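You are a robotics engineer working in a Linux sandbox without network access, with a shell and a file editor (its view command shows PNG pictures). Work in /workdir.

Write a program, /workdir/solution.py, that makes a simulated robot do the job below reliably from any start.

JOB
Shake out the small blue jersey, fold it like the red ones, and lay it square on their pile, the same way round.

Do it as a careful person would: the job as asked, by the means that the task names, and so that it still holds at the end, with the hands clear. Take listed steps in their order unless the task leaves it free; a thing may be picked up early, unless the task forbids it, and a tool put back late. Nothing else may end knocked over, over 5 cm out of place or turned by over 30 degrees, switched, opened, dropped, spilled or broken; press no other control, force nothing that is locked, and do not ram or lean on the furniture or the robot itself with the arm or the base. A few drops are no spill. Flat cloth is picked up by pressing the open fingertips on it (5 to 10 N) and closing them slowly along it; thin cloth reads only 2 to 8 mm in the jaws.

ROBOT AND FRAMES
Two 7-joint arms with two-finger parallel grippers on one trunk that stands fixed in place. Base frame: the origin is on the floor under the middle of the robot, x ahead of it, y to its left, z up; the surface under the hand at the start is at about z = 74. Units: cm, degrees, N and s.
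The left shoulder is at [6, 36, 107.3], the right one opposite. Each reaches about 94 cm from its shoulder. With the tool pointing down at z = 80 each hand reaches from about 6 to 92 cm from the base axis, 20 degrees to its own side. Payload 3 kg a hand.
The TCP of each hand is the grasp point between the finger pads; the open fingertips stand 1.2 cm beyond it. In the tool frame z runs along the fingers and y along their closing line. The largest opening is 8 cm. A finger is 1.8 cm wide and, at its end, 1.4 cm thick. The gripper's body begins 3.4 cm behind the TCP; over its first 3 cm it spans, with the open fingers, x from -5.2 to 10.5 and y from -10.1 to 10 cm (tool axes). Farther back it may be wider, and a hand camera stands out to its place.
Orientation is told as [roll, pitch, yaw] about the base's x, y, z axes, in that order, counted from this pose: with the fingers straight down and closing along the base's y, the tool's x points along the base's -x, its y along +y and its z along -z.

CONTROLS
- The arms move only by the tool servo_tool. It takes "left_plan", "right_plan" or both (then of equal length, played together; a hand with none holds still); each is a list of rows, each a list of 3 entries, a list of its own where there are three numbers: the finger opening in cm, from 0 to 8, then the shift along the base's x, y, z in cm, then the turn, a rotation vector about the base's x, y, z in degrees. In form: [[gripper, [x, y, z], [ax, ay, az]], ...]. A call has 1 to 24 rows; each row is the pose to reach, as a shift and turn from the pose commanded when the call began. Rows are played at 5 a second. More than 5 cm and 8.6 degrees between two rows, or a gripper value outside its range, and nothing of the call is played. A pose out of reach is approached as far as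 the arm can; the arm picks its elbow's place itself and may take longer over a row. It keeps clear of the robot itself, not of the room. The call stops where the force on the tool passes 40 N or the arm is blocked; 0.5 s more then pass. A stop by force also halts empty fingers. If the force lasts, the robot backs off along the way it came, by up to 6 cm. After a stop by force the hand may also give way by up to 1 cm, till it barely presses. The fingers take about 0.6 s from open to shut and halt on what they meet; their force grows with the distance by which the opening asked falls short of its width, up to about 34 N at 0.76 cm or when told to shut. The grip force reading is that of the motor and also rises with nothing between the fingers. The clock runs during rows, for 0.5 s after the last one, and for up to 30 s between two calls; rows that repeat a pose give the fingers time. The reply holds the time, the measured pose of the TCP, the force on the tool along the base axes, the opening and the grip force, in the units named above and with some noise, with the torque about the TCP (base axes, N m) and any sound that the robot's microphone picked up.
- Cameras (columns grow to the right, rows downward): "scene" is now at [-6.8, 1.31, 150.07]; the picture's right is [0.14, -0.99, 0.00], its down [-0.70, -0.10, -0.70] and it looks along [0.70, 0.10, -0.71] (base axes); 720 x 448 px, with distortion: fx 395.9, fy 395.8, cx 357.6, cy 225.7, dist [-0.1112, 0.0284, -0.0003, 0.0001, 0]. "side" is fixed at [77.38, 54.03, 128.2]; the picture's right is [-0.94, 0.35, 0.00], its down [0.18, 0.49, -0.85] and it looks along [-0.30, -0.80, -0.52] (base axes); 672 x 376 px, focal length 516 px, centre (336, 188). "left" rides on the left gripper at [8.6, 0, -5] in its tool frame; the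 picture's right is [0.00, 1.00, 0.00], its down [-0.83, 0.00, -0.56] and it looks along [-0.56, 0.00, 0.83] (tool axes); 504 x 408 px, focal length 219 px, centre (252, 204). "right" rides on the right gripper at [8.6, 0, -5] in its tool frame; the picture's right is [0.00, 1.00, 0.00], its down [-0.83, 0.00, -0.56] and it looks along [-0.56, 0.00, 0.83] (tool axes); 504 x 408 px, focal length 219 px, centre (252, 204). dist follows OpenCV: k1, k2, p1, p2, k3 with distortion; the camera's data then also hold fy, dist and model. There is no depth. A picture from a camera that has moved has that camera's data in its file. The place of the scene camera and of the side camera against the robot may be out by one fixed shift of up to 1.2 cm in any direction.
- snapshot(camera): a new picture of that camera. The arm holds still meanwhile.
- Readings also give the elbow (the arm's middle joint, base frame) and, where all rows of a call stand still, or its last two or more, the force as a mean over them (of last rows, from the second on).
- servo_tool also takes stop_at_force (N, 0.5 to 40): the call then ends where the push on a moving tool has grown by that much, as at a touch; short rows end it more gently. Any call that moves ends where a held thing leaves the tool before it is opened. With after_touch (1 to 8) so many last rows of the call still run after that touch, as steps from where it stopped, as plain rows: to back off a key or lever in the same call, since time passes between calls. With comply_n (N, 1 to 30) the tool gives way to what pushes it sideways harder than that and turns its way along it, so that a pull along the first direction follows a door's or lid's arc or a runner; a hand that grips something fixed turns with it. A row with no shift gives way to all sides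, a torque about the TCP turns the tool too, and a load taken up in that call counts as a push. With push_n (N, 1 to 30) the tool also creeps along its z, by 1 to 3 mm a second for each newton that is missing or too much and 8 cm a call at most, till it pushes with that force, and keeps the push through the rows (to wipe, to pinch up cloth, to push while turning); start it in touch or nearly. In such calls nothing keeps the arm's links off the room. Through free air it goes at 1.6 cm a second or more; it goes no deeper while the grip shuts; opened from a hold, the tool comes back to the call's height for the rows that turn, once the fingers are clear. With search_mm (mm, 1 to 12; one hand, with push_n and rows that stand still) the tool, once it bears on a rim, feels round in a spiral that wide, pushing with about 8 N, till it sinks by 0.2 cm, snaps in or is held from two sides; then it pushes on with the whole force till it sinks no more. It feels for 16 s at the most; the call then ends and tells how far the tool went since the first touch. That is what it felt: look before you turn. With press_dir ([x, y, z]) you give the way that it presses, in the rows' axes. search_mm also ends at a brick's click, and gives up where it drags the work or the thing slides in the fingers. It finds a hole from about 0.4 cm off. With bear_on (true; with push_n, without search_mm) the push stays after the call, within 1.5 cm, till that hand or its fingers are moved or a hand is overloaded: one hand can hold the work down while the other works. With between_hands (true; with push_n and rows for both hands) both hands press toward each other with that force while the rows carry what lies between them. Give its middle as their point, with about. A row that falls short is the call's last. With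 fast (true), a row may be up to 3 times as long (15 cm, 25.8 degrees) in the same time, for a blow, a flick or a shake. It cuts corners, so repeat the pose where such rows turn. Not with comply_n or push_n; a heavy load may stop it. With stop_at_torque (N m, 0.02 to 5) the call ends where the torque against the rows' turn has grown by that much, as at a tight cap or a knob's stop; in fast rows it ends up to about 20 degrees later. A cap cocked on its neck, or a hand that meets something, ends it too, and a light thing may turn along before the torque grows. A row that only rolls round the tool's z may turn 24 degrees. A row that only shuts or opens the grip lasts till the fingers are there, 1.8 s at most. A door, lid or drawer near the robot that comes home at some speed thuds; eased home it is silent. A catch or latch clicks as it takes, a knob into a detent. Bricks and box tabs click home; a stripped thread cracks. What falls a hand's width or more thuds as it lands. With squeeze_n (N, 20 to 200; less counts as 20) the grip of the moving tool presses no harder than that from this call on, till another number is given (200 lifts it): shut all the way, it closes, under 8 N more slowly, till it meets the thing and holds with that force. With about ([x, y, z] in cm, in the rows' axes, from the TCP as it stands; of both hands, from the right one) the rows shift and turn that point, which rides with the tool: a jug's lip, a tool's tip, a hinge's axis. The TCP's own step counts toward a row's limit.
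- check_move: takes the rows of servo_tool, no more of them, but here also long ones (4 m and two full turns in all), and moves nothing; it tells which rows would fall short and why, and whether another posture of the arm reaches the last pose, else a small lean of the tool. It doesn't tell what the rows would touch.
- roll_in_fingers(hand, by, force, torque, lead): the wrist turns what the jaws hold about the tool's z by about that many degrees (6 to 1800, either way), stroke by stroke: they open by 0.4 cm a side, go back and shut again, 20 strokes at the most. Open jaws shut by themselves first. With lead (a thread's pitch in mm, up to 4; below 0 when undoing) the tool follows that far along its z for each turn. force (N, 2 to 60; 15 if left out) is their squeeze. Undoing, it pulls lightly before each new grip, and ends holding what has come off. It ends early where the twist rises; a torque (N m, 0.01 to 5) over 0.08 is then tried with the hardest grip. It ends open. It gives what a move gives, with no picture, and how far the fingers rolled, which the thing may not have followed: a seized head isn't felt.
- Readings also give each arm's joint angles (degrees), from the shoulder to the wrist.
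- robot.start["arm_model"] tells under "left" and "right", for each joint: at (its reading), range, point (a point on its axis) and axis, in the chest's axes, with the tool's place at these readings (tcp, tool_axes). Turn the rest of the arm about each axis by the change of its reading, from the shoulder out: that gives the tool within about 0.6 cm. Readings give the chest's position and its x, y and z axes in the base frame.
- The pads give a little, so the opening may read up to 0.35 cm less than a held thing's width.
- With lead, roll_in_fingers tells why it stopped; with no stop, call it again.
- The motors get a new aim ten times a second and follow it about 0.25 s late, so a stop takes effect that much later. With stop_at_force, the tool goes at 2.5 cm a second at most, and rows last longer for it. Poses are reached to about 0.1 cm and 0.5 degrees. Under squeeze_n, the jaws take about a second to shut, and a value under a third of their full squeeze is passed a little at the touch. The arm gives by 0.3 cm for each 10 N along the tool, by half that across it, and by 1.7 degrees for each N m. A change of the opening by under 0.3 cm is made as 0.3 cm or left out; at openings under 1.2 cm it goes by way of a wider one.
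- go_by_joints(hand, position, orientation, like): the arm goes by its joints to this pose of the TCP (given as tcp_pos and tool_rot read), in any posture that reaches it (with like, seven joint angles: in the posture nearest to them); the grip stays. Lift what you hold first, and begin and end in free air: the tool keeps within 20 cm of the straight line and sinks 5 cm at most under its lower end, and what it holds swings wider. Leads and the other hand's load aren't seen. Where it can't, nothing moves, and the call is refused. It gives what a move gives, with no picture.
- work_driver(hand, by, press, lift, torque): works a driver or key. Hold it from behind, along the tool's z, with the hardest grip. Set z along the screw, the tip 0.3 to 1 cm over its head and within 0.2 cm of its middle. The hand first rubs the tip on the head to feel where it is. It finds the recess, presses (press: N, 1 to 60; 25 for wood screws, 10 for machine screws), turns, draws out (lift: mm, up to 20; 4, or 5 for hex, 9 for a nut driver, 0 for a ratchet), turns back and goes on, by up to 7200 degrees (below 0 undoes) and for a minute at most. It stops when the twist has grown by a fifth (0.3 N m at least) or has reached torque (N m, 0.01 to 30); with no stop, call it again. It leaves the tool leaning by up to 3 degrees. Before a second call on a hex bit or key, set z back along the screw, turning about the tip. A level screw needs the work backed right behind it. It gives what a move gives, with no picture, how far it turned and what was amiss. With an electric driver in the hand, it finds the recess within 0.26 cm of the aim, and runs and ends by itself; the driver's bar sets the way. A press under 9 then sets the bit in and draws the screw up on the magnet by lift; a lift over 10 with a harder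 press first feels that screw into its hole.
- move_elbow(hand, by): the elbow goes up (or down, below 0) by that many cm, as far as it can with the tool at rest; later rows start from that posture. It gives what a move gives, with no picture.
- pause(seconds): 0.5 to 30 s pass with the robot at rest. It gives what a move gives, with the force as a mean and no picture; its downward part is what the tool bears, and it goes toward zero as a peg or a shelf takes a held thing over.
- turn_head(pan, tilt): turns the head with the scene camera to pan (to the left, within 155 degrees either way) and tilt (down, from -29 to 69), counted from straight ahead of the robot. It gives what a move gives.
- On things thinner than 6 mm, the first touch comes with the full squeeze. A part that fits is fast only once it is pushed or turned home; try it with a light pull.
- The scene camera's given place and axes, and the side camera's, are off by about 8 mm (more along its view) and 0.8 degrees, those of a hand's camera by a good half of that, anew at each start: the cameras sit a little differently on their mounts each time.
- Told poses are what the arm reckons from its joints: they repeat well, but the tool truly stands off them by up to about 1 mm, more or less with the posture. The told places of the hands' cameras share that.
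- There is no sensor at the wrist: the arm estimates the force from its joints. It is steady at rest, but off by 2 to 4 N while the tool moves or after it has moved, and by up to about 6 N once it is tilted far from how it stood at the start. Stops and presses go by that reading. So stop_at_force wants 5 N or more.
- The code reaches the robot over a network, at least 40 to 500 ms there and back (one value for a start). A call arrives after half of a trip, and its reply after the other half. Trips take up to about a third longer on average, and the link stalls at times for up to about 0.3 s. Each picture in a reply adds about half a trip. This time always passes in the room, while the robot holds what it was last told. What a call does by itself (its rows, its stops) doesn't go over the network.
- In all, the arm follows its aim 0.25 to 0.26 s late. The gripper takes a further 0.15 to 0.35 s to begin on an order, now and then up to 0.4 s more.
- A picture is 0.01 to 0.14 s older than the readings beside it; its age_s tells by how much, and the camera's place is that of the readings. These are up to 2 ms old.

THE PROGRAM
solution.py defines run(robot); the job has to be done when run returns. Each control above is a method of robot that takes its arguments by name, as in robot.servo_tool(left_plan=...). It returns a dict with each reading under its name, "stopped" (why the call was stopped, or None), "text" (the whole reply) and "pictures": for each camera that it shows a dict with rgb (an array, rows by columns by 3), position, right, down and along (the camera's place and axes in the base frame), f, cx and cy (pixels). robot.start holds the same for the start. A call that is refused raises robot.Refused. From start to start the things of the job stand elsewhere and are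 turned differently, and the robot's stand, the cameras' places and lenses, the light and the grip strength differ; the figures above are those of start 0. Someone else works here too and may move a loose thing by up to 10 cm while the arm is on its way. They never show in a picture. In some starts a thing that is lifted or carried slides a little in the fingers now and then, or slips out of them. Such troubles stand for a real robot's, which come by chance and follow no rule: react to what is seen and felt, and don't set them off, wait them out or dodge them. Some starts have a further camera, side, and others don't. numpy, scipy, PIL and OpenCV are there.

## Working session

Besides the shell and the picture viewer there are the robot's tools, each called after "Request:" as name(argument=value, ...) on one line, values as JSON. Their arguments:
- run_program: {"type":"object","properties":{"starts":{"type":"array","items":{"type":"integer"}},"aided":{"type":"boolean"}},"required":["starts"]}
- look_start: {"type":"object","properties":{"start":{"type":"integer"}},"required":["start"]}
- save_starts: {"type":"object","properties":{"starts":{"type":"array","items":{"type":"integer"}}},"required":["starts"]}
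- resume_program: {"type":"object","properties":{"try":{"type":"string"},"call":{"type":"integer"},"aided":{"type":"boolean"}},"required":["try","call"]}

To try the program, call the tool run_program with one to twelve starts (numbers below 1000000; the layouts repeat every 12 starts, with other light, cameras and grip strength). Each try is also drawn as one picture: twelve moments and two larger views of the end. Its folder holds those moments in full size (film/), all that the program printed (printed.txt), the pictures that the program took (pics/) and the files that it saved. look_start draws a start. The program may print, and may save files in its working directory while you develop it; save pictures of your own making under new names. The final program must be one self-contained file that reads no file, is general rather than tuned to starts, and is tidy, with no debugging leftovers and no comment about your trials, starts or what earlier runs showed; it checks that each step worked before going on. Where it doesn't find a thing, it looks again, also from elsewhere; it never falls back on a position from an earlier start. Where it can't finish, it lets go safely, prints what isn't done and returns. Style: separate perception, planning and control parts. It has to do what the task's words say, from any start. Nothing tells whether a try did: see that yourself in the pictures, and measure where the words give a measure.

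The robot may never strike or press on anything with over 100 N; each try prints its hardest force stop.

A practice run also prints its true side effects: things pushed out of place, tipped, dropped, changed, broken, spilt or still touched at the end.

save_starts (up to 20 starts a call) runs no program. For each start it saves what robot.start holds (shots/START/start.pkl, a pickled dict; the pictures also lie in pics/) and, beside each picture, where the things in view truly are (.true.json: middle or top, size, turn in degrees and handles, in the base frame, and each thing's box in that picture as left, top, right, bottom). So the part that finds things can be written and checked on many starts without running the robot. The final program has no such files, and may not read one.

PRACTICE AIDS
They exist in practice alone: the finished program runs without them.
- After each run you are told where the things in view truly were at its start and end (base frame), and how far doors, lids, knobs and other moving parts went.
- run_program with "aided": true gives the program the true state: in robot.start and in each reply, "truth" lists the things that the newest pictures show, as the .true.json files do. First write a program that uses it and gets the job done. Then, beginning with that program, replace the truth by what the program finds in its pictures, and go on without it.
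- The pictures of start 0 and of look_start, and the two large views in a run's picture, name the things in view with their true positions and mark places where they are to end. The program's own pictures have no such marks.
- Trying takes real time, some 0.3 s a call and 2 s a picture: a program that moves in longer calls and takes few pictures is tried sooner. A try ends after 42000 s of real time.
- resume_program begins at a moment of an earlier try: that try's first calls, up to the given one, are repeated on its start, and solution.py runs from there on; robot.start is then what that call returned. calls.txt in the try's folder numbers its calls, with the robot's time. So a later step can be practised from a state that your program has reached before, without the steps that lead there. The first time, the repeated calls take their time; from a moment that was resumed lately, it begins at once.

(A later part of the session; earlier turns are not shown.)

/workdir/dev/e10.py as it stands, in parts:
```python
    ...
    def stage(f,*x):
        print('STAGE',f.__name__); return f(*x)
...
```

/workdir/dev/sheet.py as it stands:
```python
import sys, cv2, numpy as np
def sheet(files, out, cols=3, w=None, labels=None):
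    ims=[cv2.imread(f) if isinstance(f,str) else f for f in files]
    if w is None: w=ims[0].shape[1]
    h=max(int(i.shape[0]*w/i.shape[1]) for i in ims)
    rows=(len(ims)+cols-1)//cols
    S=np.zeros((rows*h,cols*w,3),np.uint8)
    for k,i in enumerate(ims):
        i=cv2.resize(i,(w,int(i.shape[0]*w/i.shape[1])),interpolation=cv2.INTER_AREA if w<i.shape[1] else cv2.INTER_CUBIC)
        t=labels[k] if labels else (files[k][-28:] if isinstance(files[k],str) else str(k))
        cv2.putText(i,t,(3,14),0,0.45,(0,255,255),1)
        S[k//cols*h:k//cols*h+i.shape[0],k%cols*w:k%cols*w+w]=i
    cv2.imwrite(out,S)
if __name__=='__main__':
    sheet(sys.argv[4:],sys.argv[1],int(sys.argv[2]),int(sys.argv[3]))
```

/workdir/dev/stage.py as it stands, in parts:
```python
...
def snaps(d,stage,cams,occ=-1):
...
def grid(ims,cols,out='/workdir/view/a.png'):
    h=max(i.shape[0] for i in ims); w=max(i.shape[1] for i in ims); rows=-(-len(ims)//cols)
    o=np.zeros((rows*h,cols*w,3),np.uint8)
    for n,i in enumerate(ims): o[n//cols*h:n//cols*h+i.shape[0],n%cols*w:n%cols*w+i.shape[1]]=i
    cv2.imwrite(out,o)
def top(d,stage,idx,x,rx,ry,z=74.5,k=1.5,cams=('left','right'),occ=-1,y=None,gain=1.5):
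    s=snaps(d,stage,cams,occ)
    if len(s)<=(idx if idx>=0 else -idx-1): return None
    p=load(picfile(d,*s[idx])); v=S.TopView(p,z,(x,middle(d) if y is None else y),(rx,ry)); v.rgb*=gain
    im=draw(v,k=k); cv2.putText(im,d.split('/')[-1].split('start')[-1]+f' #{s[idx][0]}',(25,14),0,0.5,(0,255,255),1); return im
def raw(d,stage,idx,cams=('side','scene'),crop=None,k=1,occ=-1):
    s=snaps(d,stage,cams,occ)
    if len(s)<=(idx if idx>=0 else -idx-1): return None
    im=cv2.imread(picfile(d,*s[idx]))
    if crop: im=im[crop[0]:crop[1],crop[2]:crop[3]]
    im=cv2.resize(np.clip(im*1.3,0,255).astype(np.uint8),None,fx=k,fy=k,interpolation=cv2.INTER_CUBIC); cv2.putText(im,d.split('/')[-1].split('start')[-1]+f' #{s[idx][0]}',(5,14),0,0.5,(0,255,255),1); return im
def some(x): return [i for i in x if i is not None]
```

View /workdir/start0/pics/000_scene.png

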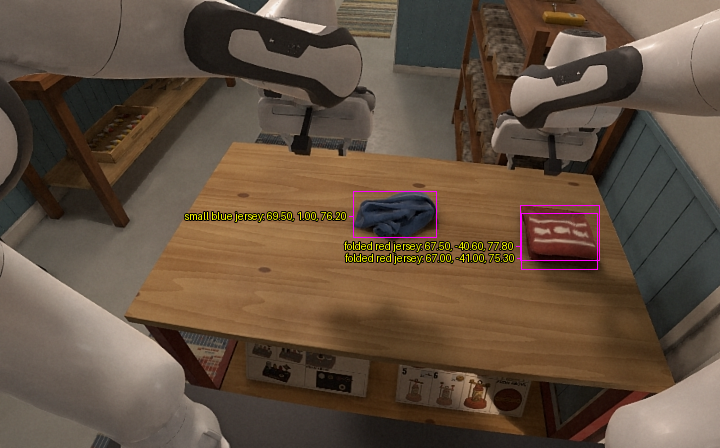

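```bash
cd /workdir; cat dev/u.py; grep -n "STAGE\|^packet\|^strip\|^fold\|^flat\|^dock\|^survey" keep/012/8/log.txt | cut -c1-330; cat > /tmp/s.py <<'E'
exec(open('/workdir/dev/stage.py').read())
d='/workdir/keep/012/8'
ims=[]
for st in ['fold_sleeves','fold_hem_corners','fold_in_half','draw_onto_pile']:
    for i in range(len(snaps(d,st,('side',)))):
        ims.append(raw(d,st,i,cams=('side',),crop=(60,376,100,600),k=0.8))
grid(some(ims),4)
E
python3 /tmp/s.py
```

```text
import sys,os,glob,json,importlib.util,types
import numpy as np, cv2
sys.path.insert(0,'/workdir/dev')
from vis import load
from sheet import sheet
S=types.ModuleType('S'); sys.modules['S']=S
exec(compile(''.join(open(f).read() for f in sorted(glob.glob('/workdir/src/[0-9]*.py'))),'S','exec'),S.__dict__)
np.set_printoptions(precision=1,suppress=True,linewidth=200)
def draw(v,mask=None,pts=(),lines=(),k=2,grid=5):
    im=np.clip(v.rgb*1.35,0,255).astype(np.uint8)[::-1,::-1,::-1]; im=cv2.resize(im,None,fx=k,fy=k,interpolation=cv2.INTER_CUBIC)
    x1,y1=v.xy[-1,-1]
    px=lambda p:(int(round(((y1-p[1])/v.CELL+.5)*k)),int(round(((x1-p[0])/v.CELL+.5)*k)))
    if mask is not None:
        m=cv2.resize(mask[::-1,::-1].astype(np.uint8),None,fx=k,fy=k,interpolation=cv2.INTER_NEAREST)
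        cv2.drawContours(im,cv2.findContours(m,cv2.RETR_LIST,cv2.CHAIN_APPROX_NONE)[0],-1,(0,255,0),1)
    x0,y0=v.xy[0,0]
    if grid:
        for gx in range(int(np.ceil(x0/grid))*grid,int(x1)+1,grid):
            for gy in range(int(np.ceil(y0/grid))*grid,int(y1)+1,grid): cv2.circle(im,px((gx,gy)),1,(255,255,255),-1)
            if gx%10==0: cv2.putText(im,str(gx),(0,px((gx,0))[1]+4),0,0.4,(255,255,255),1)
        for gy in range(int(np.ceil(y0/10))*10,int(y1)+1,10): cv2.putText(im,str(gy),(px((0,gy))[0]-8,im.shape[0]-3),0,0.4,(255,255,255),1)
    for i,p in enumerate(pts): cv2.circle(im,px(p),4,[(0,0,255),(0,255,255),(255,0,255),(255,255,0)][i%4],1+(i==0))
    for a,b in lines: cv2.line(im,px(a),px(b),(0,255,255),1)
    return im
def boxlines(b):
    c=[b.at(sx*b.size[0]/2,sy*b.size[1]/2) for sx,sy in((1,1),(1,-1),(-1,-1),(-1,1))]; return [(c[i],c[(i+1)%4]) for i in range(4)]
2:STAGE survey
31:survey Box(centre=array([ 67.8, -50.6]), size=array([17.8, 17.6]), yaw=0.818458616733551) 78.80000000000007 0.0 38.0
32:STAGE take_cuffs
53:STAGE shake_out
66:STAGE lay_flat
83:STAGE fold_sleeves
89:flat Body(collar=array([46.8, -1.2]), down=array([1., 0.]), length=np.float64(33.78349817539264)) [0.8 0. ] {'left': End(tip=array([41.9, 25.6]), inward=array([ 0.6, -0.8])), 'right': End(tip=array([ 41.9, -21.9]), inward=array([0.9, 0.5]))} print 0.0 area 1103.88
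109:fold left 4.0 14.59319043038882 8.990249869442785
119:fold left 12.404410841419052 10.012745637762114 8.990249869442785
129:fold left 13.938154493898047 8.613113797398576 8.990249869442785
142:fold right 4.0 12.488217088436226 9.367385941486994
148:fold right 8.681246720423848 10.20946065462059 9.367385941486994
154:fold right 9.944358790124245 9.60961843732193 9.367385941486994
159:STAGE fold_hem_corners
163:strip Body(collar=array([47.2, -1.2]), down=array([1., 0.]), length=np.float64(33.414662363074015)) -0.6140410306011725 [[9.0, 9.5, 9.0, 9.2, 10.2, 11.7, 13.2, 13.0, 12.7], [-9.8, -10.1, -10.4, -11.3, -12.4, -14.1, -13.9, -13.0, -12.1]] [(np.float64(33.6401750721426), np.float64(12.456326574630772)), (np.float64(33.389751963
184:STAGE fold_in_half
188:strip2 Body(collar=array([47.8, -1.2]), down=array([1., 0.]), length=np.float64(34.68858170793956)) -0.6498053434970705 [[9.0, 9.5, 9.0, 9.3, 10.0, 10.4, 9.7, 9.4, 8.7], [-10.0, -10.3, -10.6, -11.1, -11.4, -11.3, -10.5, -9.0, -6.3]]
201:packet Box(centre=array([75.5, -1.4]), size=array([18.4, 22.2]), yaw=3.1798624992370605) fill 0.8766083645673355 print 87.44000000000001
204:STAGE fetch_pile
229:dock [53.5 -2.6] Box(centre=array([54.1, -1.8]), size=array([17.9, 17.4]), yaw=0.86805260181427) 5.076424419879913
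235:packet Box(centre=array([75.5, -1.3]), size=array([18.5, 22.3]), yaw=3.0664777755737305) fill 0.8773779899552481 print 88.76000000000002
236:STAGE draw_onto_pile
253:packet Box(centre=array([54.4, -1.8]), size=array([16. , 21.5]), yaw=-2.4895553588867188) fill 0.9199204264229045 print 81.76000000000002
258:STAGE return_pile
268:packet Box(centre=array([ 68.5, -51.4]), size=array([16. , 21.4]), yaw=-2.48956298828125) fill 0.9232603689262104 print 82.28000000000002
```

View /workdir/view/a.png

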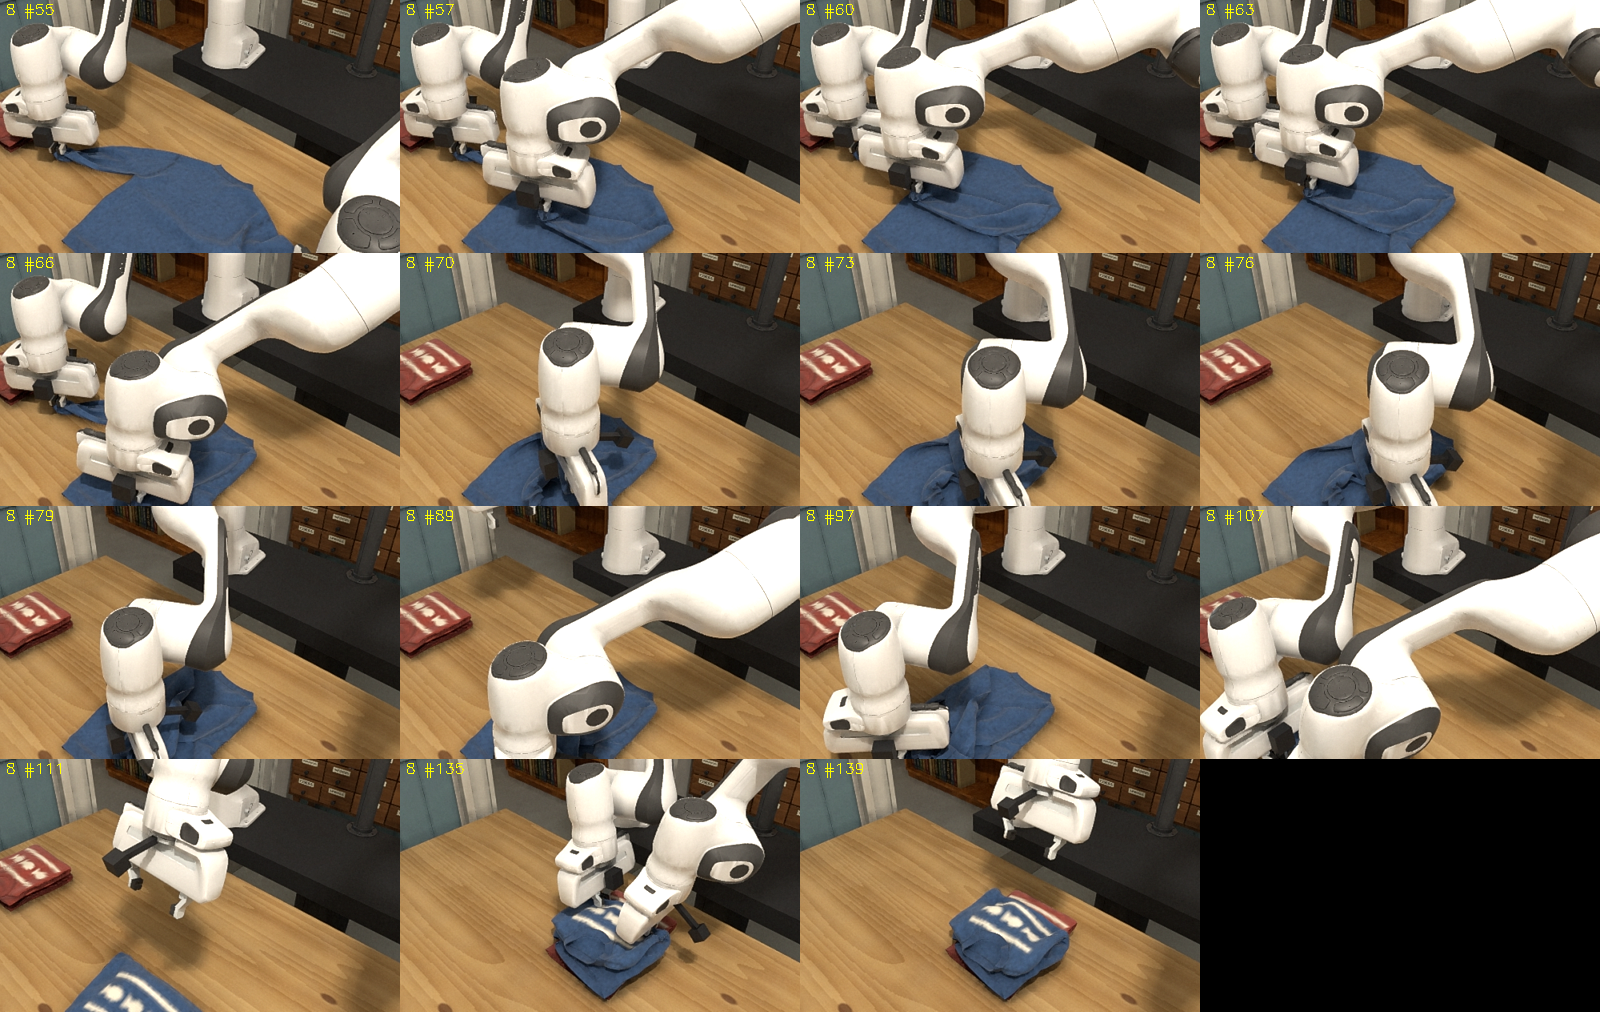

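```bash
cd /workdir; cat > /tmp/s.py <<'E'
exec(open('/workdir/dev/stage.py').read())
ims=[]
for k in (9,6,8,7):
    d=f'/workdir/keep/012/{k}'
    for st,i in [('fold_sleeves',0),('fold_hem_corners',0),('fold_in_half',0),('fold_in_half',-1)]:
        im=top(d,st,i,63,24,18,z=74.8,k=2,gain=1.7)
        ims.append(im if im is not None else np.zeros((10,10,3),np.uint8))
grid([ims[j*4+i] for j in range(2) for i in range(4)],4)
grid([ims[j*4+i] for j in range(2,4) for i in range(4)],4,'/workdir/view/b.png')
E
python3 /tmp/s.py
```

```text
(no output)
```

View /workdir/view/a.png

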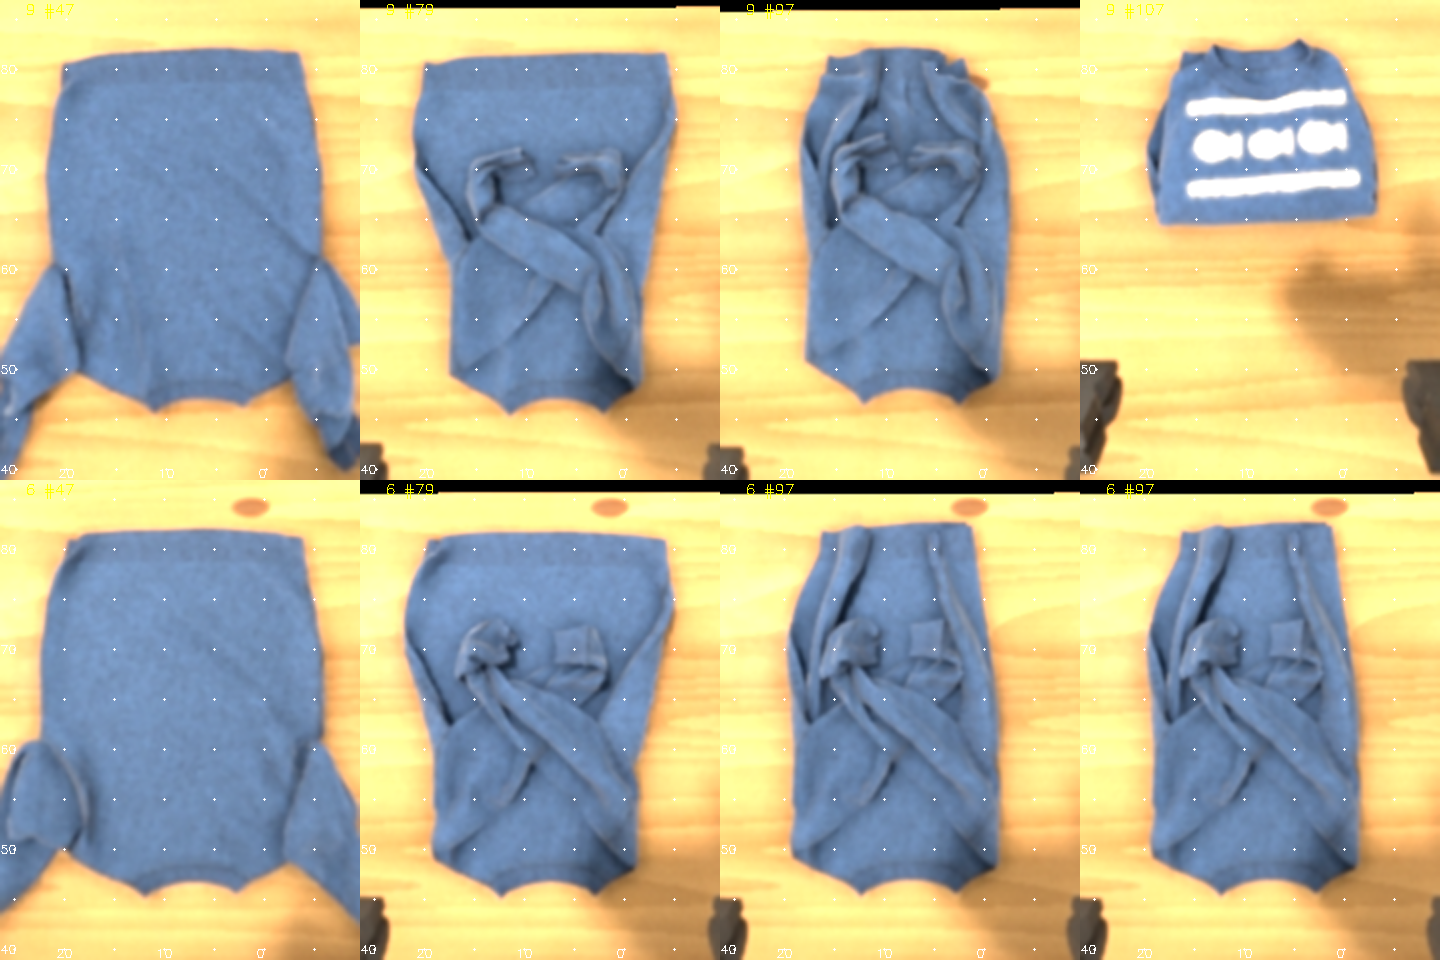

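View /workdir/view/b.png

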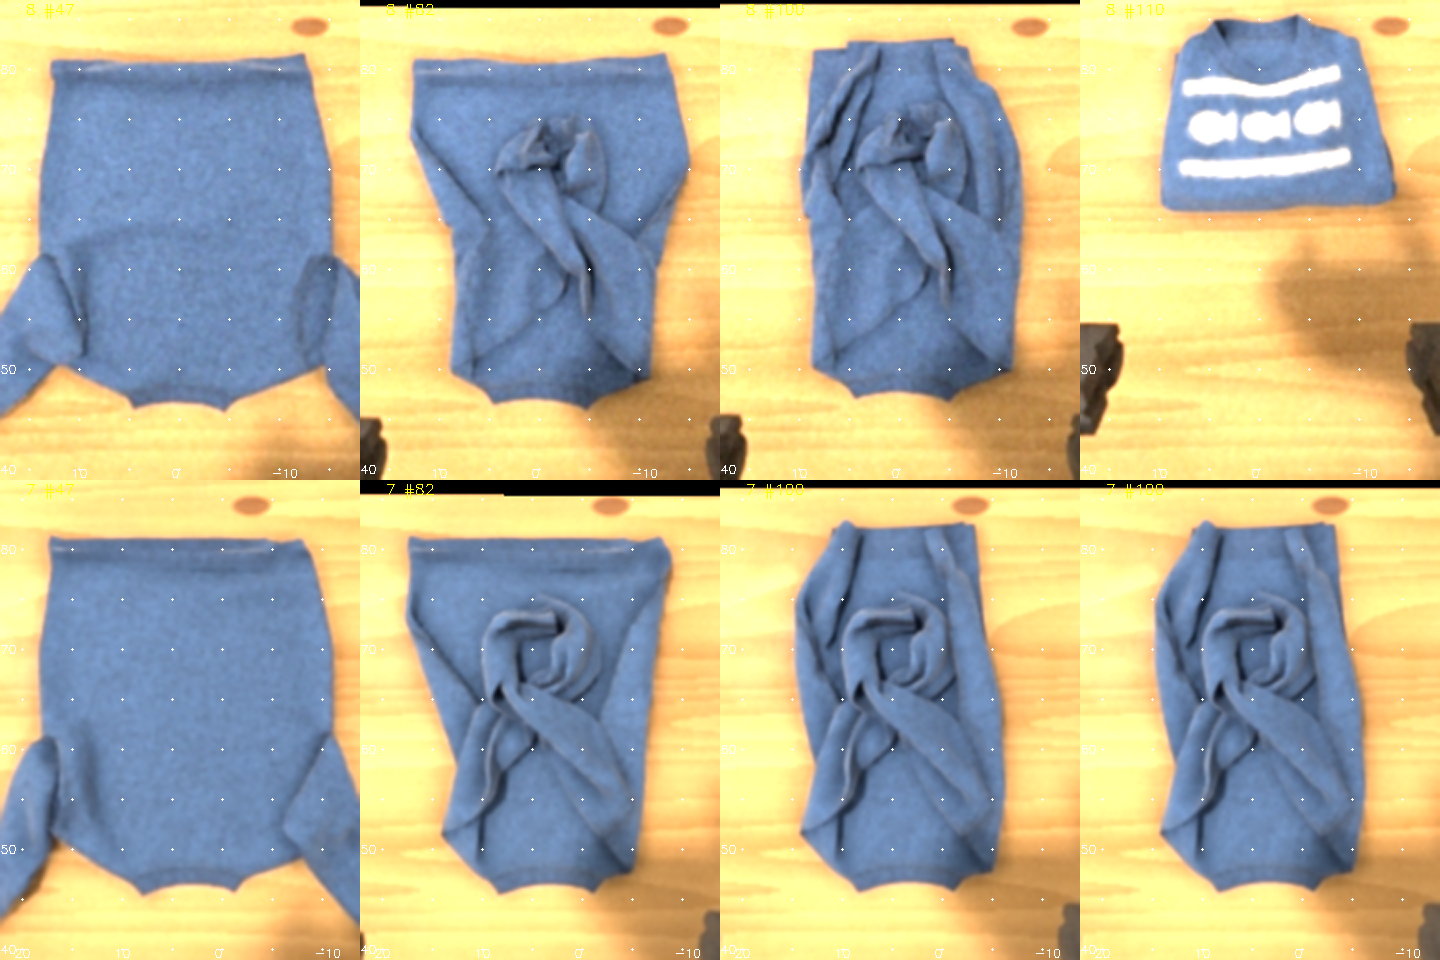

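```bash
cd /workdir; sed -n 186,270p keep/012/8/log.txt | cut -c1-420; cat shots/0/pics/000_scene.true.json | head -c 2500
```

```text
  #100 snap right
       blue jersey {'centre': [66.0, -1.3, 75.0], 'corners': [[81.7, -6.8, 75.1], [81.8, 8.7, 74.2], [48.9, 7.1, 74.6], [49.2, -10.6, 74.5]], 'top_z': 78.1, 'own_corners': [[75.4, -0.9, 75.5], [71.8, -1.0, 76.3], [52.6, -7.1, 74.9], [53.5, 3.3, 75.0]], 'lies_open': 0.49, 'neck': [47.1, -0.3, 74.2]}
strip2 Body(collar=array([47.8, -1.2]), down=array([1., 0.]), length=np.float64(34.68858170793956)) -0.6498053434970705 [[9.0, 9.5, 9.0, 9.3, 10.0, 10.4, 9.7, 9.4, 8.7], [-10.0, -10.3, -10.6, -11.1, -11.4, -11.3, -10.5, -9.0, -6.3]]
  #101 t=158.8 r=4365 n=6 L [49.5  4.6 85. ] [ -0. -10. -88.] F[-0.8  0.1 -0.2] w3.04 g0.0 J[  4.  21.  30. 134.  -4.  22. -54.] E[ 24.  31. 134.] R [49.8 -8.1 85. ] [ -0. -10.  91.] F[-2.3  0.2  1.2] w2.99 g0.1 J[ -4.  20.  34. 137.  -6.  22. -59.] E[ 23. -33. 135.] 
  #102 t=159.8 r=4374 n=2 L [49.4  4.5 77.7] [  0. -10. -89.] F[-0.5  1.1  0. ] w3.04 g0.1 J[ 10.  32.  22. 132. -11.  14. -50.] E[ 28.  29. 130.] R [49.8 -8.1 77.7] [ -0. -10.  91.] F[-1.6  0.3  2.2] w2.99 g0.0 J[  3.  31.  25. 135. -13.  13. -55.] E[ 28. -32. 131.] 
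  #103 t=161.6 r=4434 n=7 L [49.5  4.5 75.7] [  0. -10. -89.] F[1.3 0.  0.4] w3.04 g0.2 J[ 12.  35.  20. 131. -12.  11. -49.] E[ 29.  28. 129.] stopped in row 6 (left hand): the force on the tool changed by as much as was asked; the commanded pose now lies on the row's line, as far along as th
  #104 t=163.4 r=4485 n=7 R [49.9 -8.1 75.8] [ -0. -10.  91.] F[ 0.8 -2.5  3.9] w2.99 g0.3 J[  5.  34.  22. 134. -14.  11. -54.] E[ 30. -31. 129.] stopped in row 6 (right hand): the force on the tool changed by as much as was asked; the commanded pose now lies on the row's line, as far along as t
  #105 t=169.2 r=4643 n=2 L [49.5  4.5 75.5] [  0. -10. -88.] F[ 0.1 -0.1  3.6] w0.3 g6.0 J[ 12.  35.  20. 131. -12.  11. -48.] E[ 29.  28. 129.] R [49.9 -8.  75.8] [ -0. -10.  91.] F[ 2.8 -0.1  6.1] w0.37 g11.3 J[  5.  34.  22. 134. -14.  11. -54.] E[ 30. -31. 129.] 
  #106 t=173.2 r=4752 n=17 L [80.8  5.2 77.3] [  3. -11. -89.] F[-0.6  0.6  1.1] w0.3 g6.4 J[ 11.  74.  20.  49. -12.  53. -66.] E[ 37.  27. 109.] R [81.1 -7.4 77.2] [ -3. -11.  92.] F[-1.3  0.6  0.7] w0.37 g11.0 J[  8.  73.  22.  51. -14.  53. -70.] E[ 38. -29. 109.] 
  #107 snap side
       blue jersey {'centre': [72.8, -1.3, 75.6], 'corners': [[81.5, -9.5, 75.3], [81.5, 8.6, 74.2], [67.1, 9.9, 75.4], [66.9, -12.8, 74.7]], 'top_z': 78.6, 'own_corners': [[75.2, -1.1, 75.4], [72.3, -1.1, 75.7], [79.1, -6.5, 75.1], [77.0, 3.0, 75.0]], 'lies_open': 0.24, 'neck': [79.6, 0.5, 76.0]}
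  #108 t=175.2 r=4805 n=6 L [84.8  5.4 84.3] [ 16. -16. -91.] F[ 1.9  0.6 -0.9] w2.48 g0.0 J[  8.  66.  21.  57. -12.  39. -67.] E[ 37.  29. 113.] R [85.1 -7.3 84.3] [-15. -15.  93.] F[ 0.   0.5 -0.8] w2.46 g0.2 J[  6.  67.  23.  57. -14.  41. -70.] E[ 38. -30. 113.] 
  #109 t=177.5 r=4818 n=7 L [ 52.  36. 106.] [  0.  -0. -90.] F[ 0.7 -0.4 -0.9] w2.48 g0.0 J[-24. -15.  23. 136.   7.  58. -96.] E[  6.  33. 140.] R [67.5 -0.5 98.4] [  0.  20. 180.] F[ 2.3 -0.2 -2. ] w7.96 g0.0 J[   3.   30.   33.  100.  -39.   43. -124.] E[ 28. -30. 131.] 
  #110 snap right
       blue jersey {'centre': [72.8, -1.3, 75.5], 'corners': [[82.3, -9.9, 74.8], [81.3, 8.6, 74.2], [66.0, 9.0, 76.0], [67.1, -12.9, 74.6]], 'top_z': 78.5, 'own_corners': [[75.2, -1.1, 75.4], [72.3, -1.1, 75.7], [79.1, -6.5, 75.5], [77.0, 3.0, 75.0]], 'lies_open': 0.27, 'neck': [84.5, 0.3, 74.2]}
packet Box(centre=array([75.5, -1.4]), size=array([18.4, 22.2]), yaw=3.1798624992370605) fill 0.8766083645673355 print 87.44000000000001
  #111 snap side
       blue jersey {'centre': [72.8, -1.3, 75.5], 'corners': [[82.3, -9.9, 74.8], [81.3, 8.6, 74.2], [66.0, 9.0, 76.0], [67.1, -12.9, 74.6]], 'top_z': 78.5, 'own_corners': [[75.2, -1.1, 75.4], [72.3, -1.1, 75.7], [79.1, -6.5, 75.5], [77.0, 3.0, 75.0]], 'lies_open': 0.27, 'neck': [84.5, 0.3, 74.2]}
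STAGE fetch_pile
  #112 t=179.9 r=4826 n=7 L [ 52.  36. 106.] [  0.  -0. -90.] F[ 1.2  0.5 -0.6] w2.48 g0.2 J[-24. -16.  23. 136.   7.  59. -96.] E[  6.  33. 140.] R [ 61.4 -50.6 100.4] [ -0.  20. 180.] F[-0.2 -0.3 -2.2] w7.96 g0.1 J[ -44.    2.   29.  133.   10.   26. -203.] E[ 15. -39. 139.] 
  #113 snap right
       blue jersey {'centre': [72.8, -1.3, 75.5], 'corners': [[82.3, -9.9, 74.8], [81.3, 8.6, 74.2], [66.0, 9.0, 76.0], [67.1, -12.9, 74.6]], 'top_z': 78.5, 'own_corners': [[75.2, -1.1, 75.4], [72.3, -1.1, 75.7], [79.1, -6.5, 75.5], [77.0, 3.0, 75.0]], 'lies_open': 0.27, 'neck': [84.5, 0.3, 74.2]}
        red jersey {'centre': [67.5, -50.6, 77.8], 'yaw': -89.0, 'tilt': 0, 'foot_top_z': [76.6, 79.1]}
        red jersey {'centre': [67.0, -51.0, 75.3], 'yaw': -91.0, 'tilt': 0, 'foot_top_z': [73.9, 76.7]}
  #114 t=184.1 r=4838 n=17 L [ 52.  44. 106.] [  0.   0. -90.] F[0.2 0.1 1. ] w2.48 g0.0 J[ -28.  -14.   17.  135.    4.   58. -103.] E[  7.  34. 140.] R [ 67.9 -62.3  85.7] [ -0.  -0. -89.] F[-0.5 -0.9 -2.1] w7.96 g0.0 J[-17.  37.  -7.  98.   5.  45.  63.] E[ 30. -44. 128.] 
  #115 t=188.7 r=4856 n=20 R [ 67.5 -34.8  76.8] [  0.   0. -89.] F[-0.8 -1.9  0.6] w7.96 g0.0 J[  5.  39.  -4. 111.   6.  30.  86.] E[ 32. -34. 127.] 
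  #116 t=190.0 r=4860 n=4 R [ 67.5 -37.4  89.8] [  0.  -0. -89.] F[ 0.  -0.9 -0.2] w7.96 g0.1 J[  4.  24.  -5. 113.   3.  43.  86.] E[ 26. -36. 133.] 
  #117 t=193.6 r=4869 n=15 L [ 51.9  36.  106. ] [  0.  -0. -90.] F[ 2.1  0.8 -0.8] w2.48 g0.1 J[-23. -15.  22. 136.   7.  58. -95.] E[  6.  33. 140.] R [ 61.  -25.4 100.3] [ -0.  20. 180.] F[0.6 0.5 0.7] w7.96 g0.1 J[ -16.    0.   27.  136.   -9.   24. -162.] E[ 14. -34. 139.] 
  #118 snap right
       blue jersey {'centre': [72.8, -1.3, 75.5], 'corners': [[82.3, -9.9, 74.8], [81.3, 8.6, 74.2], [66.0, 9.0, 76.0], [67.1, -12.9, 74.6]], 'top_z': 78.5, 'own_corners': [[75.2, -1.1, 75.4], [72.3, -1.1, 75.7], [79.1, -6.5, 75.5], [77.0, 3.0, 75.0]], 'lies_open': 0.27, 'neck': [84.5, 0.3, 74.2]}
        red jersey {'centre': [66.5, -24.6, 77.8], 'yaw': -84.0, 'tilt': 0, 'foot_top_z': [76.6, 79.1]}
        red jersey {'centre': [65.7, -24.4, 75.3], 'yaw': -86.0, 'tilt': 0, 'foot_top_z': [73.9, 76.7]}
  #119 t=195.6 r=4875 n=5 L [ 52.  44. 106.] [  0.  -0. -90.] F[ 0.3  0.4 -0.4] w2.48 g0.1 J[ -26.  -14.   15.  135.    4.   58. -103.] E[  7.  34. 140.] R [ 79.  -24.5  85.8] [   0.   -0. -179.] F[-1.1  0.3  1. ] w7.96 g0.1 J[  -6.   51.   21.   76.  -20.   57. -162.] E[ 36. -36. 121.] 
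  #120 t=199.0 r=4888 n=14 R [ 64.2 -24.6  76.8] [  -0.    0. -179.] F[ 0.3 -1.   1.1] w7.96 g0.1 J[ -10.   39.   20.  115.  -25.   30. -153.] E[ 32. -38. 127.] 
  #121 t=200.4 r=4892 n=4 R [ 66.7 -24.7  89.7] [  -0.    0. -179.] F[ 0.5 -0.9 -1.3] w7.96 g0.1 J[ -16.   27.   28.  112.  -17.   45. -159.] E[ 27. -38. 132.] 
  #122 t=204.4 r=4903 n=17 L [ 52.  44. 106.] [  0.  -0. -90.] F[0.2 1.7 0.2] w2.48 g0.1 J[ -26.  -14.   15.  135.    4.   58. -103.] E[  7.  34. 140.] R [ 53.9 -36.2  85.9] [  0.  -0. -92.] F[-1.6 -0.8 -1.3] w7.96 g0.0 J[  4.  11.  -4. 142.   1.  27.  91.] E[ 20. -36. 137.] 
  #123 t=208.8 r=4923 n=19 R [ 53.7 -12.   76.8] [  0.  -0. -92.] F[-1.5 -2.1 -0.1] w7.96 g0.1 J[ 42.  31. -13. 128.  18.  22. 106.] E[ 25. -22. 130.] 
  #124 t=210.1 r=4927 n=4 R [ 53.6 -14.7  89.8] [  0.   0. -92.] F[-1.3 -0.5  0.5] w7.96 g0.1 J[ 45.  12. -21. 133.   7.  36. 111.] E[ 18. -28. 137.] 
  #125 t=213.7 r=4937 n=15 L [ 52.  36. 106.] [  0.   0. -90.] F[ 1.1 -0.3 -1.1] w2.48 g0.0 J[-24. -15.  23. 136.   6.  58. -95.] E[  6.  33. 140.] R [ 47.1  -2.5 100.4] [   0.   20. -180.] F[-0.3  0.1 -0.3] w7.96 g0.0 J[  42.   -3.   -2.  138.  -25.   33. -120.] E[ 11. -32. 139.] 
  #126 snap right
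       blue jersey {'centre': [72.8, -1.3, 75.5], 'corners': [[82.3, -9.9, 74.8], [81.3, 8.6, 74.2], [66.0, 9.0, 76.0], [67.1, -12.9, 74.6]], 'top_z': 78.5, 'own_corners': [[75.2, -1.1, 75.4], [72.3, -1.1, 75.7], [79.1, -6.5, 75.5], [77.0, 3.0, 75.0]], 'lies_open': 0.27, 'neck': [84.5, 0.3, 74.2]}
        red jersey {'centre': [53.9, -1.8, 77.8], 'yaw': -88.0, 'tilt': 0, 'foot_top_z': [76.6, 79.1]}
        red jersey {'centre': [53.8, -2.0, 75.3], 'yaw': -89.0, 'tilt': 0, 'foot_top_z': [73.9, 76.7]}
dock [53.5 -2.6] Box(centre=array([54.1, -1.8]), size=array([17.9, 17.4]), yaw=0.86805260181427) 5.076424419879913
  #127 t=215.4 r=4944 n=4 L [ 52.  36. 106.] [  0.   0. -90.] F[ 0.1 -0.6 -2. ] w2.48 g0.0 J[-24. -16.  23. 136.   7.  58. -95.] E[  6.  33. 140.] R [69.1 -1.4 98.3] [ -0.  20. 180.] F[ 0.3  1.  -1.3] w7.96 g0.0 J[  36.   27.   -7.  100.  -11.   37. -142.] E[ 24. -24. 132.] 
  #128 snap right
       blue jersey {'centre': [72.8, -1.3, 75.5], 'corners': [[82.3, -9.9, 74.8], [81.3, 8.6, 74.2], [66.0, 9.0, 76.0], [67.1, -12.9, 74.6]], 'top_z': 78.5, 'own_corners': [[75.2, -1.1, 75.4], [72.3, -1.1, 75.7], [79.1, -6.5, 75.5], [77.0, 3.0, 75.0]], 'lies_open': 0.27, 'neck': [84.5, 0.3, 74.2]}
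        red jersey {'centre': [53.9, -1.8, 77.8], 'yaw': -88.0, 'tilt': 0, 'foot_top_z': [76.6, 79.1]}
        red jersey {'centre': [53.8, -2.0, 75.3], 'yaw': -89.0, 'tilt': 0, 'foot_top_z': [73.9, 76.7]}
packet Box(centre=array([75.5, -1.3]), size=array([18.5, 22.3]), yaw=3.0664777755737305) fill 0.8773779899552481 print 88.76000000000002
STAGE draw_onto_pile
  #129 t=217.5 r=4950 n=6 L [68.4  4.7 87. ] [ -0. -10. -87.] F[ 0.2  0.9 -1.1] w3.98 g0.0 J[  2.  41.  27.  96. -12.  43. -56.] E[ 32.  32. 126.] R [69.  -7.9 87. ] [  0. -10.  93.] F[-1.   1.   0.7] w3.96 g0.0 J[ 31.  38. -10.  96.  22.  46. -85.] E[ 29. -24. 127.] 
  #130 t=218.6 r=4957 n=2 L [68.4  4.6 79.7] [  0. -10. -87.] F[ 1.6  1.  -0.5] w3.98 g0.0 J[  4.  49.  24.  94. -15.  36. -55.] E[ 35.  31. 122.] R [69.2 -7.9 79.7] [  0. -10.  93.] F[-0.4 -0.7 -0.5] w3.96 g0.0 J[ 31.  45.  -9.  94.  25.  40. -88.] E[ 31. -23. 124.] 
  #131 t=221.1 r=5014 n=11 L [68.4  4.6 76.2] [  0. -10. -87.] F[0.8 0.8 0.8] w4.0 g0.3 J[  5.  53.  23.  93. -16.  34. -55.] E[ 35.  30. 120.] stopped in row 9 (left hand): the force on the tool changed by as much as was asked; the commanded pose now lies on the row's line, as far along as th
  #132 t=223.6 r=5106 n=11 R [69.2 -7.8 76.3] [ -0. -10.  93.] F[-1.9  0.9  2. ] w3.96 g0.4 J[ 30.  50.  -8.  93.  25.  37. -88.] E[ 32. -22. 122.] stopped in row 10 (right hand): the force on the tool changed by as much as was asked; the commanded pose now lies on the row's line, as far along as 
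  #133 t=229.4 r=5309 n=2 L [68.5  4.6 76.2] [  0. -10. -87.] F[0.2 2.1 3.9] w0.46 g38.8 J[  5.  53.  23.  92. -16.  34. -55.] E[ 36.  30. 120.] R [69.2 -7.9 76.2] [ -0. -10.  93.] F[-1.4  1.   6.1] w0.67 g19.3 J[ 29.  50.  -7.  93.  25.  37. -88.] E[ 32. -23. 122.] 
  #134 t=232.6 r=5410 n=13 L [47.4  4.3 81.1] [  1. -10. -90.] F[4.8 0.4 7.4] w0.46 g38.9 J[  4.  26.  28. 137. -15.  14. -46.] E[ 26.  31. 133.] R [47.8 -8.3 81.2] [ -0. -10.  91.] F[ 5.8  1.4 13.6] w0.67 g19.2 J[ 38.  20.  -3. 138.  30.  18. -84.] E[ 21. -25. 134.] 
  #135 snap side
       blue jersey {'centre': [52.5, -2.2, 79.9], 'corners': [[63.6, 6.8, 76.2], [46.6, 8.7, 80.0], [46.2, -13.2, 79.0], [58.9, -12.4, 79.5]], 'top_z': 82.5, 'own_corners': [[58.1, -4.2, 79.7], [54.8, -1.8, 80.9], [57.2, -9.5, 79.9], [56.4, 3.1, 80.7]], 'lies_open': 0.25, 'neck': [61.6, -1.0, 78.4]}
        red jersey {'centre': [48.5, -2.0, 77.8], 'yaw': -87.0, 'tilt': 0, 'foot_top_z': [76.5, 79.1]}
        red jersey {'centre': [53.7, -2.0, 75.3], 'yaw': -89.0, 'tilt': 0, 'foot_top_z': [73.9, 76.7]}
  #136 t=236.5 r=5508 n=3 L [47.3  4.4 87.7] [  1. -10. -90.] F[1.3 0.7 0. ] w3.96 g0.1 J[ -5.  16.  40. 138.  -5.  23. -52.] E[ 21.  32. 136.] R [47.4 -8.2 87.6] [  0. -10.  91.] F[ 0.1 -1.4  0.5] w4.05 g0.0 J[ 41.  10.  -7. 140.  22.  26. -77.] E[ 17. -28. 137.] 
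  #137 t=239.1 r=5512 n=6 L [ 52.  36. 106.] [  0.   0. -90.] F[-0.1  0.5 -0.5] w3.96 g0.1 J[-27. -16.  26. 136.   8.  58. -96.] E[  6.  32. 140.] R [47.8 -1.8 98.4] [ -0.  20. 180.] F[ 0.5 -0.2  1.2] w8.0 g0.0 J[  44.    0.   -4.  137.  -26.   30. -118.] E[ 12. -31. 139.] 
  #138 snap right
       blue jersey {'centre': [52.9, -2.1, 80.1], 'corners': [[63.6, 6.9, 76.0], [47.4, 9.2, 79.0], [46.5, -13.0, 78.9], [59.5, -12.5, 79.2]], 'top_z': 83.2, 'own_corners': [[58.5, -4.1, 79.5], [55.1, -1.9, 80.9], [57.9, -9.6, 79.7], [57.2, 3.2, 80.6]], 'lies_open': 0.25, 'neck': [62.0, -1.1, 77.6]}
        red jersey {'centre': [48.5, -2.0, 77.8], 'yaw': -87.0, 'tilt': 0, 'foot_top_z': [76.6, 79.1]}
        red jersey {'centre': [53.7, -2.0, 75.3], 'yaw': -89.0, 'tilt': 0, 'foot_top_z': [73.9, 76.7]}
packet Box(centre=array([54.4, -1.8]), size=array([16. , 21.5]), yaw=-2.4895553588867188) fill 0.9199204264229045 print 81.76000000000002
  #139 snap side
       blue jersey {'centre': [52.9, -2.1, 80.1], 'corners': [[63.6, 6.9, 76.0], [47.4, 9.2, 79.0], [46.5, -13.0, 78.9], [59.5, -12.5, 79.2]], 'top_z': 83.2, 'own_corners': [[58.5, -4.1, 79.5], [55.1, -1.9, 80.9], [57.9, -9.6, 79.7], [57.2, 3.2, 80.6]], 'lies_open': 0.25, 'neck': [62.0, -1.1, 77.6]}
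        red jersey {'centre': [48.5, -2.0, 77.8], 'yaw': -87.0, 'tilt': 0, 'foot_top_z': [76.6, 79.1]}
        red jersey {'centre': [53.7, -2.0, 75.3], 'yaw': -89.0, 'tilt': 0, 'foot_top_z': [73.9, 76.7]}
STAGE return_pile
  #140 t=241.5 r=5519 n=8 L [ 52.  44. 106.] [ -0.   0. -90.] F[-0.2  1.2 -0.4] w3.96 g0.1 J[ -30.  -14.   20.  135.    5.   59. -104.] E[  7.  34. 140.] R [53.9  9.9 84.8] [ 0. 26. 91.] F[-2.1  0.5 -1.4] w8.0 g0.0 J[ 55.  47.  -8.  80. -11.  73. -38.] E[ 24. -13. 123.] 
  #141 t=246.9 r=5639 n=24 R [ 60.3 -24.2  76. ] [  0.  25. 111.] F[-1.9  1.2  1.7] w8.0 g0.0 J[ 36.  37. -20. 123. -31.  25. -63.] E[ 28. -24. 128.] 
  #142 t=249.7 r=5707 n=11 R [ 67.6 -41.   75.8] [-0. 25. 90.] F[-1.5  0.3 -1.1] w8.0 g0.1 J[ 19.  44. -21. 109. -20.  32. -69.] E[ 33. -30. 125.] 
  #143 t=251.1 r=5729 n=4 R [ 67.6 -38.5  88.9] [ 0. 25. 91.] F[ 0.   1.7 -0.7] w8.0 g0.0 J[ 24.  28. -23. 112. -21.  45. -72.] E[ 27. -30. 132.] 
  #144 t=253.0 r=5733 n=6 L [ 52.  36. 106.] [  0.   0. -90.] F[-1.2  0.2  0.6] w3.96 g0.1 J[-26. -16.  25. 136.   8.  58. -96.] E[  6.  32. 140.] R [ 61.4 -50.8  98.4] [ -0.  20. 180.] F[ 0.5 -0.7  0.6] w8.0 g0.0 J[ -39.    4.   24.  134.    9.   23. -203.] E[ 16. -40. 138.] 
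  #145 snap right
       blue jersey {'centre': [67.1, -51.4, 80.0], 'corners': [[77.9, -42.4, 76.1], [61.0, -41.0, 80.5], [60.7, -62.3, 78.8], [73.7, -61.8, 79.1]], 'top_z': 83.1, 'own_corners': [[72.7, -53.4, 79.5], [69.4, -51.2, 80.9], [72.1, -58.9, 79.7], [71.4, -46.1, 80.5]], 'lies_open': 0.25, 'neck': [76.2, -50.3, 77.5]}
        red jersey {'centre': [62.8, -51.3, 77.8], 'yaw': -87.0, 'tilt': 0, 'foot_top_z': [76.6, 79.1]}
        red jersey {'centre': [68.1, -51.3, 75.3], 'yaw': -90.0, 'tilt': 0, 'foot_top_z': [73.9, 76.7]}
packet Box(centre=array([ 68.5, -51.4]), size=array([16. , 21.4]), yaw=-2.48956298828125) fill 0.9232603689262104 print 82.28000000000002
home Box(centre=array([ 67.7, -50.8]), size=array([17.7, 17.5]), yaw=0.8551008105278015)
  #146 t=255.0 r=5738 n=6 L [ 52.  36. 106.] [ -0.   0. -90.] F[ 1.2  1.5 -0.8] w3.96 g0.0 J[-26. -16.  24. 136.   7.  59. -96.] E[  6.  32. 140.] R [ 51.9 -30.  106. ] [ 0.  0. 90.] F[-1.7  0.  -1.8] w8.0 g0.1 J[-36. -18.  41. 135.  13.  60. -93.] E[  6. -29. 139.] 
{"time_s": 0.0, "things": [{"name": "small blue jersey", "centre": [69.5, 1.0, 76.2], "corners": [[79.5, -5.3, 74.4], [71.0, 12.8, 74.2], [61.1, 5.5, 74.6], [70.1, -8.2, 76.6]], "top_z": 80.3, "own_corners": [[63.6, -0.8, 74.2], [62.0, 4.6, 74.2], [71.2, 4.2, 75.4], [76.9, 1.1, 75.7]], "lies_open": 0.2, "neck": [68.2, 13.1, 74.2], "box": [353, 191, 436, 237]}, {"name": "folded red jersey", "centre": [67.5, -40.6, 77.8], "size": [18.4, 18.3, 2.6], "yaw": -89.0, "tilt": 0, "foot_top_z": [76.6, 79.1], "box": [520, 205, 599, 260]}, {"name": "folded red jersey", "centre": [67.0, -41.0, 75.3], "size": [18.4, 18.3, 2.6], "yaw": -91.0, "tilt": 0, "foot_top_z": [73.9, 76.7], "box": [521, 213, 597, 269]}]}
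```

```bash
cd /workdir; ls runs/012_start8 runs/012_start8/film; cat runs/012_start8/*.txt | tail -15 | cut -c1-600; grep -h "^survey" keep/012/*/log.txt
```

```text
runs/012_start8:
calls.txt
film
film.png
log.txt
pics
printed.txt
solution.py

runs/012_start8/film:
00_0s.png
01_15s.png
02_35s.png
03_66s.png
04_78s.png
05_99s.png
06_108s.png
07_121s.png
08_143s.png
09_180s.png
10_214s.png
11_255s.png
        red jersey {'centre': [48.5, -2.0, 77.8], 'yaw': -87.0, 'tilt': 0, 'foot_top_z': [76.6, 79.1]}
        red jersey {'centre': [53.7, -2.0, 75.3], 'yaw': -89.0, 'tilt': 0, 'foot_top_z': [73.9, 76.7]}
STAGE return_pile
  #140 t=241.5 r=5519 n=8 L [ 52.  44. 106.] [ -0.   0. -90.] F[-0.2  1.2 -0.4] w3.96 g0.1 J[ -30.  -14.   20.  135.    5.   59. -104.] E[  7.  34. 140.] R [53.9  9.9 84.8] [ 0. 26. 91.] F[-2.1  0.5 -1.4] w8.0 g0.0 J[ 55.  47.  -8.  80. -11.  73. -38.] E[ 24. -13. 123.] 
  #141 t=246.9 r=5639 n=24 R [ 60.3 -24.2  76. ] [  0.  25. 111.] F[-1.9  1.2  1.7] w8.0 g0.0 J[ 36.  37. -20. 123. -31.  25. -63.] E[ 28. -24. 128.] 
  #142 t=249.7 r=5707 n=11 R [ 67.6 -41.   75.8] [-0. 25. 90.] F[-1.5  0.3 -1.1] w8.0 g0.1 J[ 19.  44. -21. 109. -20.  32. -69.] E[ 33. -30. 125.] 
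  #143 t=251.1 r=5729 n=4 R [ 67.6 -38.5  88.9] [ 0. 25. 91.] F[ 0.   1.7 -0.7] w8.0 g0.0 J[ 24.  28. -23. 112. -21.  45. -72.] E[ 27. -30. 132.] 
  #144 t=253.0 r=5733 n=6 L [ 52.  36. 106.] [  0.   0. -90.] F[-1.2  0.2  0.6] w3.96 g0.1 J[-26. -16.  25. 136.   8.  58. -96.] E[  6.  32. 140.] R [ 61.4 -50.8  98.4] [ -0.  20. 180.] F[ 0.5 -0.7  0.6] w8.0 g0.0 J[ -39.    4.   24.  134.    9.   23. -203.] E[ 16. -40. 138.] 
  #145 snap right
       blue jersey {'centre': [67.1, -51.4, 80.0], 'corners': [[77.9, -42.4, 76.1], [61.0, -41.0, 80.5], [60.7, -62.3, 78.8], [73.7, -61.8, 79.1]], 'top_z': 83.1, 'own_corners': [[72.7, -53.4, 79.5], [69.4, -51.2, 80.9], [72.1, -58.9, 79.7], [71.4, -46.1, 80.5]], 'lies_open': 0.25, 'neck': [76.2, -50.3, 77.5]}
        red jersey {'centre': [62.8, -51.3, 77.8], 'yaw': -87.0, 'tilt': 0, 'foot_top_z': [76.6, 79.1]}
        red jersey {'centre': [68.1, -51.3, 75.3], 'yaw': -90.0, 'tilt': 0, 'foot_top_z': [73.9, 76.7]}
packet Box(centre=array([ 68.5, -51.4]), size=array([16. , 21.4]), yaw=-2.48956298828125) fill 0.9232603689262104 print 82.28000000000002
home Box(centre=array([ 67.7, -50.8]), size=array([17.7, 17.5]), yaw=0.8551008105278015)
  #146 t=255.0 r=5738 n=6 L [ 52.  36. 106.] [ -0.   0. -90.] F[ 1.2  1.5 -0.8] w3.96 g0.0 J[-26. -16.  24. 136.   7.  59. -96.] E[  6.  32. 140.] R [ 51.9 -30.  106. ] [ 0.  0. 90.] F[-1.7  0.  -1.8] w8.0 g0.1 J[-36. -18.  41. 135.  13.  60. -93.] E[  6. -29. 139.] 
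survey Box(centre=array([ 67.9, -40.5]), size=array([17.8, 17.5]), yaw=0.7848274111747742) 78.60000000000007 3.95749731924753 38.0
survey Box(centre=array([ 62.3, -35.8]), size=array([17.8, 17.6]), yaw=0.8069325089454651) 78.40000000000006 8.670088799042787 38.0
survey Box(centre=array([ 66.9, -40.4]), size=array([18. , 17.7]), yaw=0.7848274111747742) 78.60000000000007 4.119433566470562 38.0
survey Box(centre=array([ 72.1, -50.5]), size=array([17.8, 17.6]), yaw=0.0) 78.40000000000006 0.0 38.0000000000003
survey Box(centre=array([ 67.3, -50.7]), size=array([17.8, 17.6]), yaw=0.7440620064735413) 77.40000000000005 0.0 38.0
survey Box(centre=array([ 67.3, -40.6]), size=array([18. , 17.6]), yaw=0.0) 77.60000000000005 3.8678961480588185 38.0
survey Box(centre=array([ 72.4, -40.8]), size=array([17.7, 17.5]), yaw=0.7440620064735413) 78.20000000000006 3.696591849208403 38.400000000000304
survey Box(centre=array([ 71.9, -50.9]), size=array([17.8, 17.6]), yaw=0.0) 77.80000000000005 0.0 38.0
survey Box(centre=array([ 67.9, -36. ]), size=array([17.8, 17.6]), yaw=0.8069325089454651) 78.60000000000007 8.53220937424102 38.0
survey Box(centre=array([ 67.9, -40.2]), size=array([17.8, 17.6]), yaw=0.818458616733551) 79.00000000000007 4.298354396791154 38.0
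survey Box(centre=array([ 67.8, -50.6]), size=array([17.8, 17.6]), yaw=0.818458616733551) 78.80000000000007 0.0 38.0
survey Box(centre=array([ 62.2, -35.8]), size=array([17.8, 17.6]), yaw=0.0) 78.60000000000007 8.74459346544782 38.0
```

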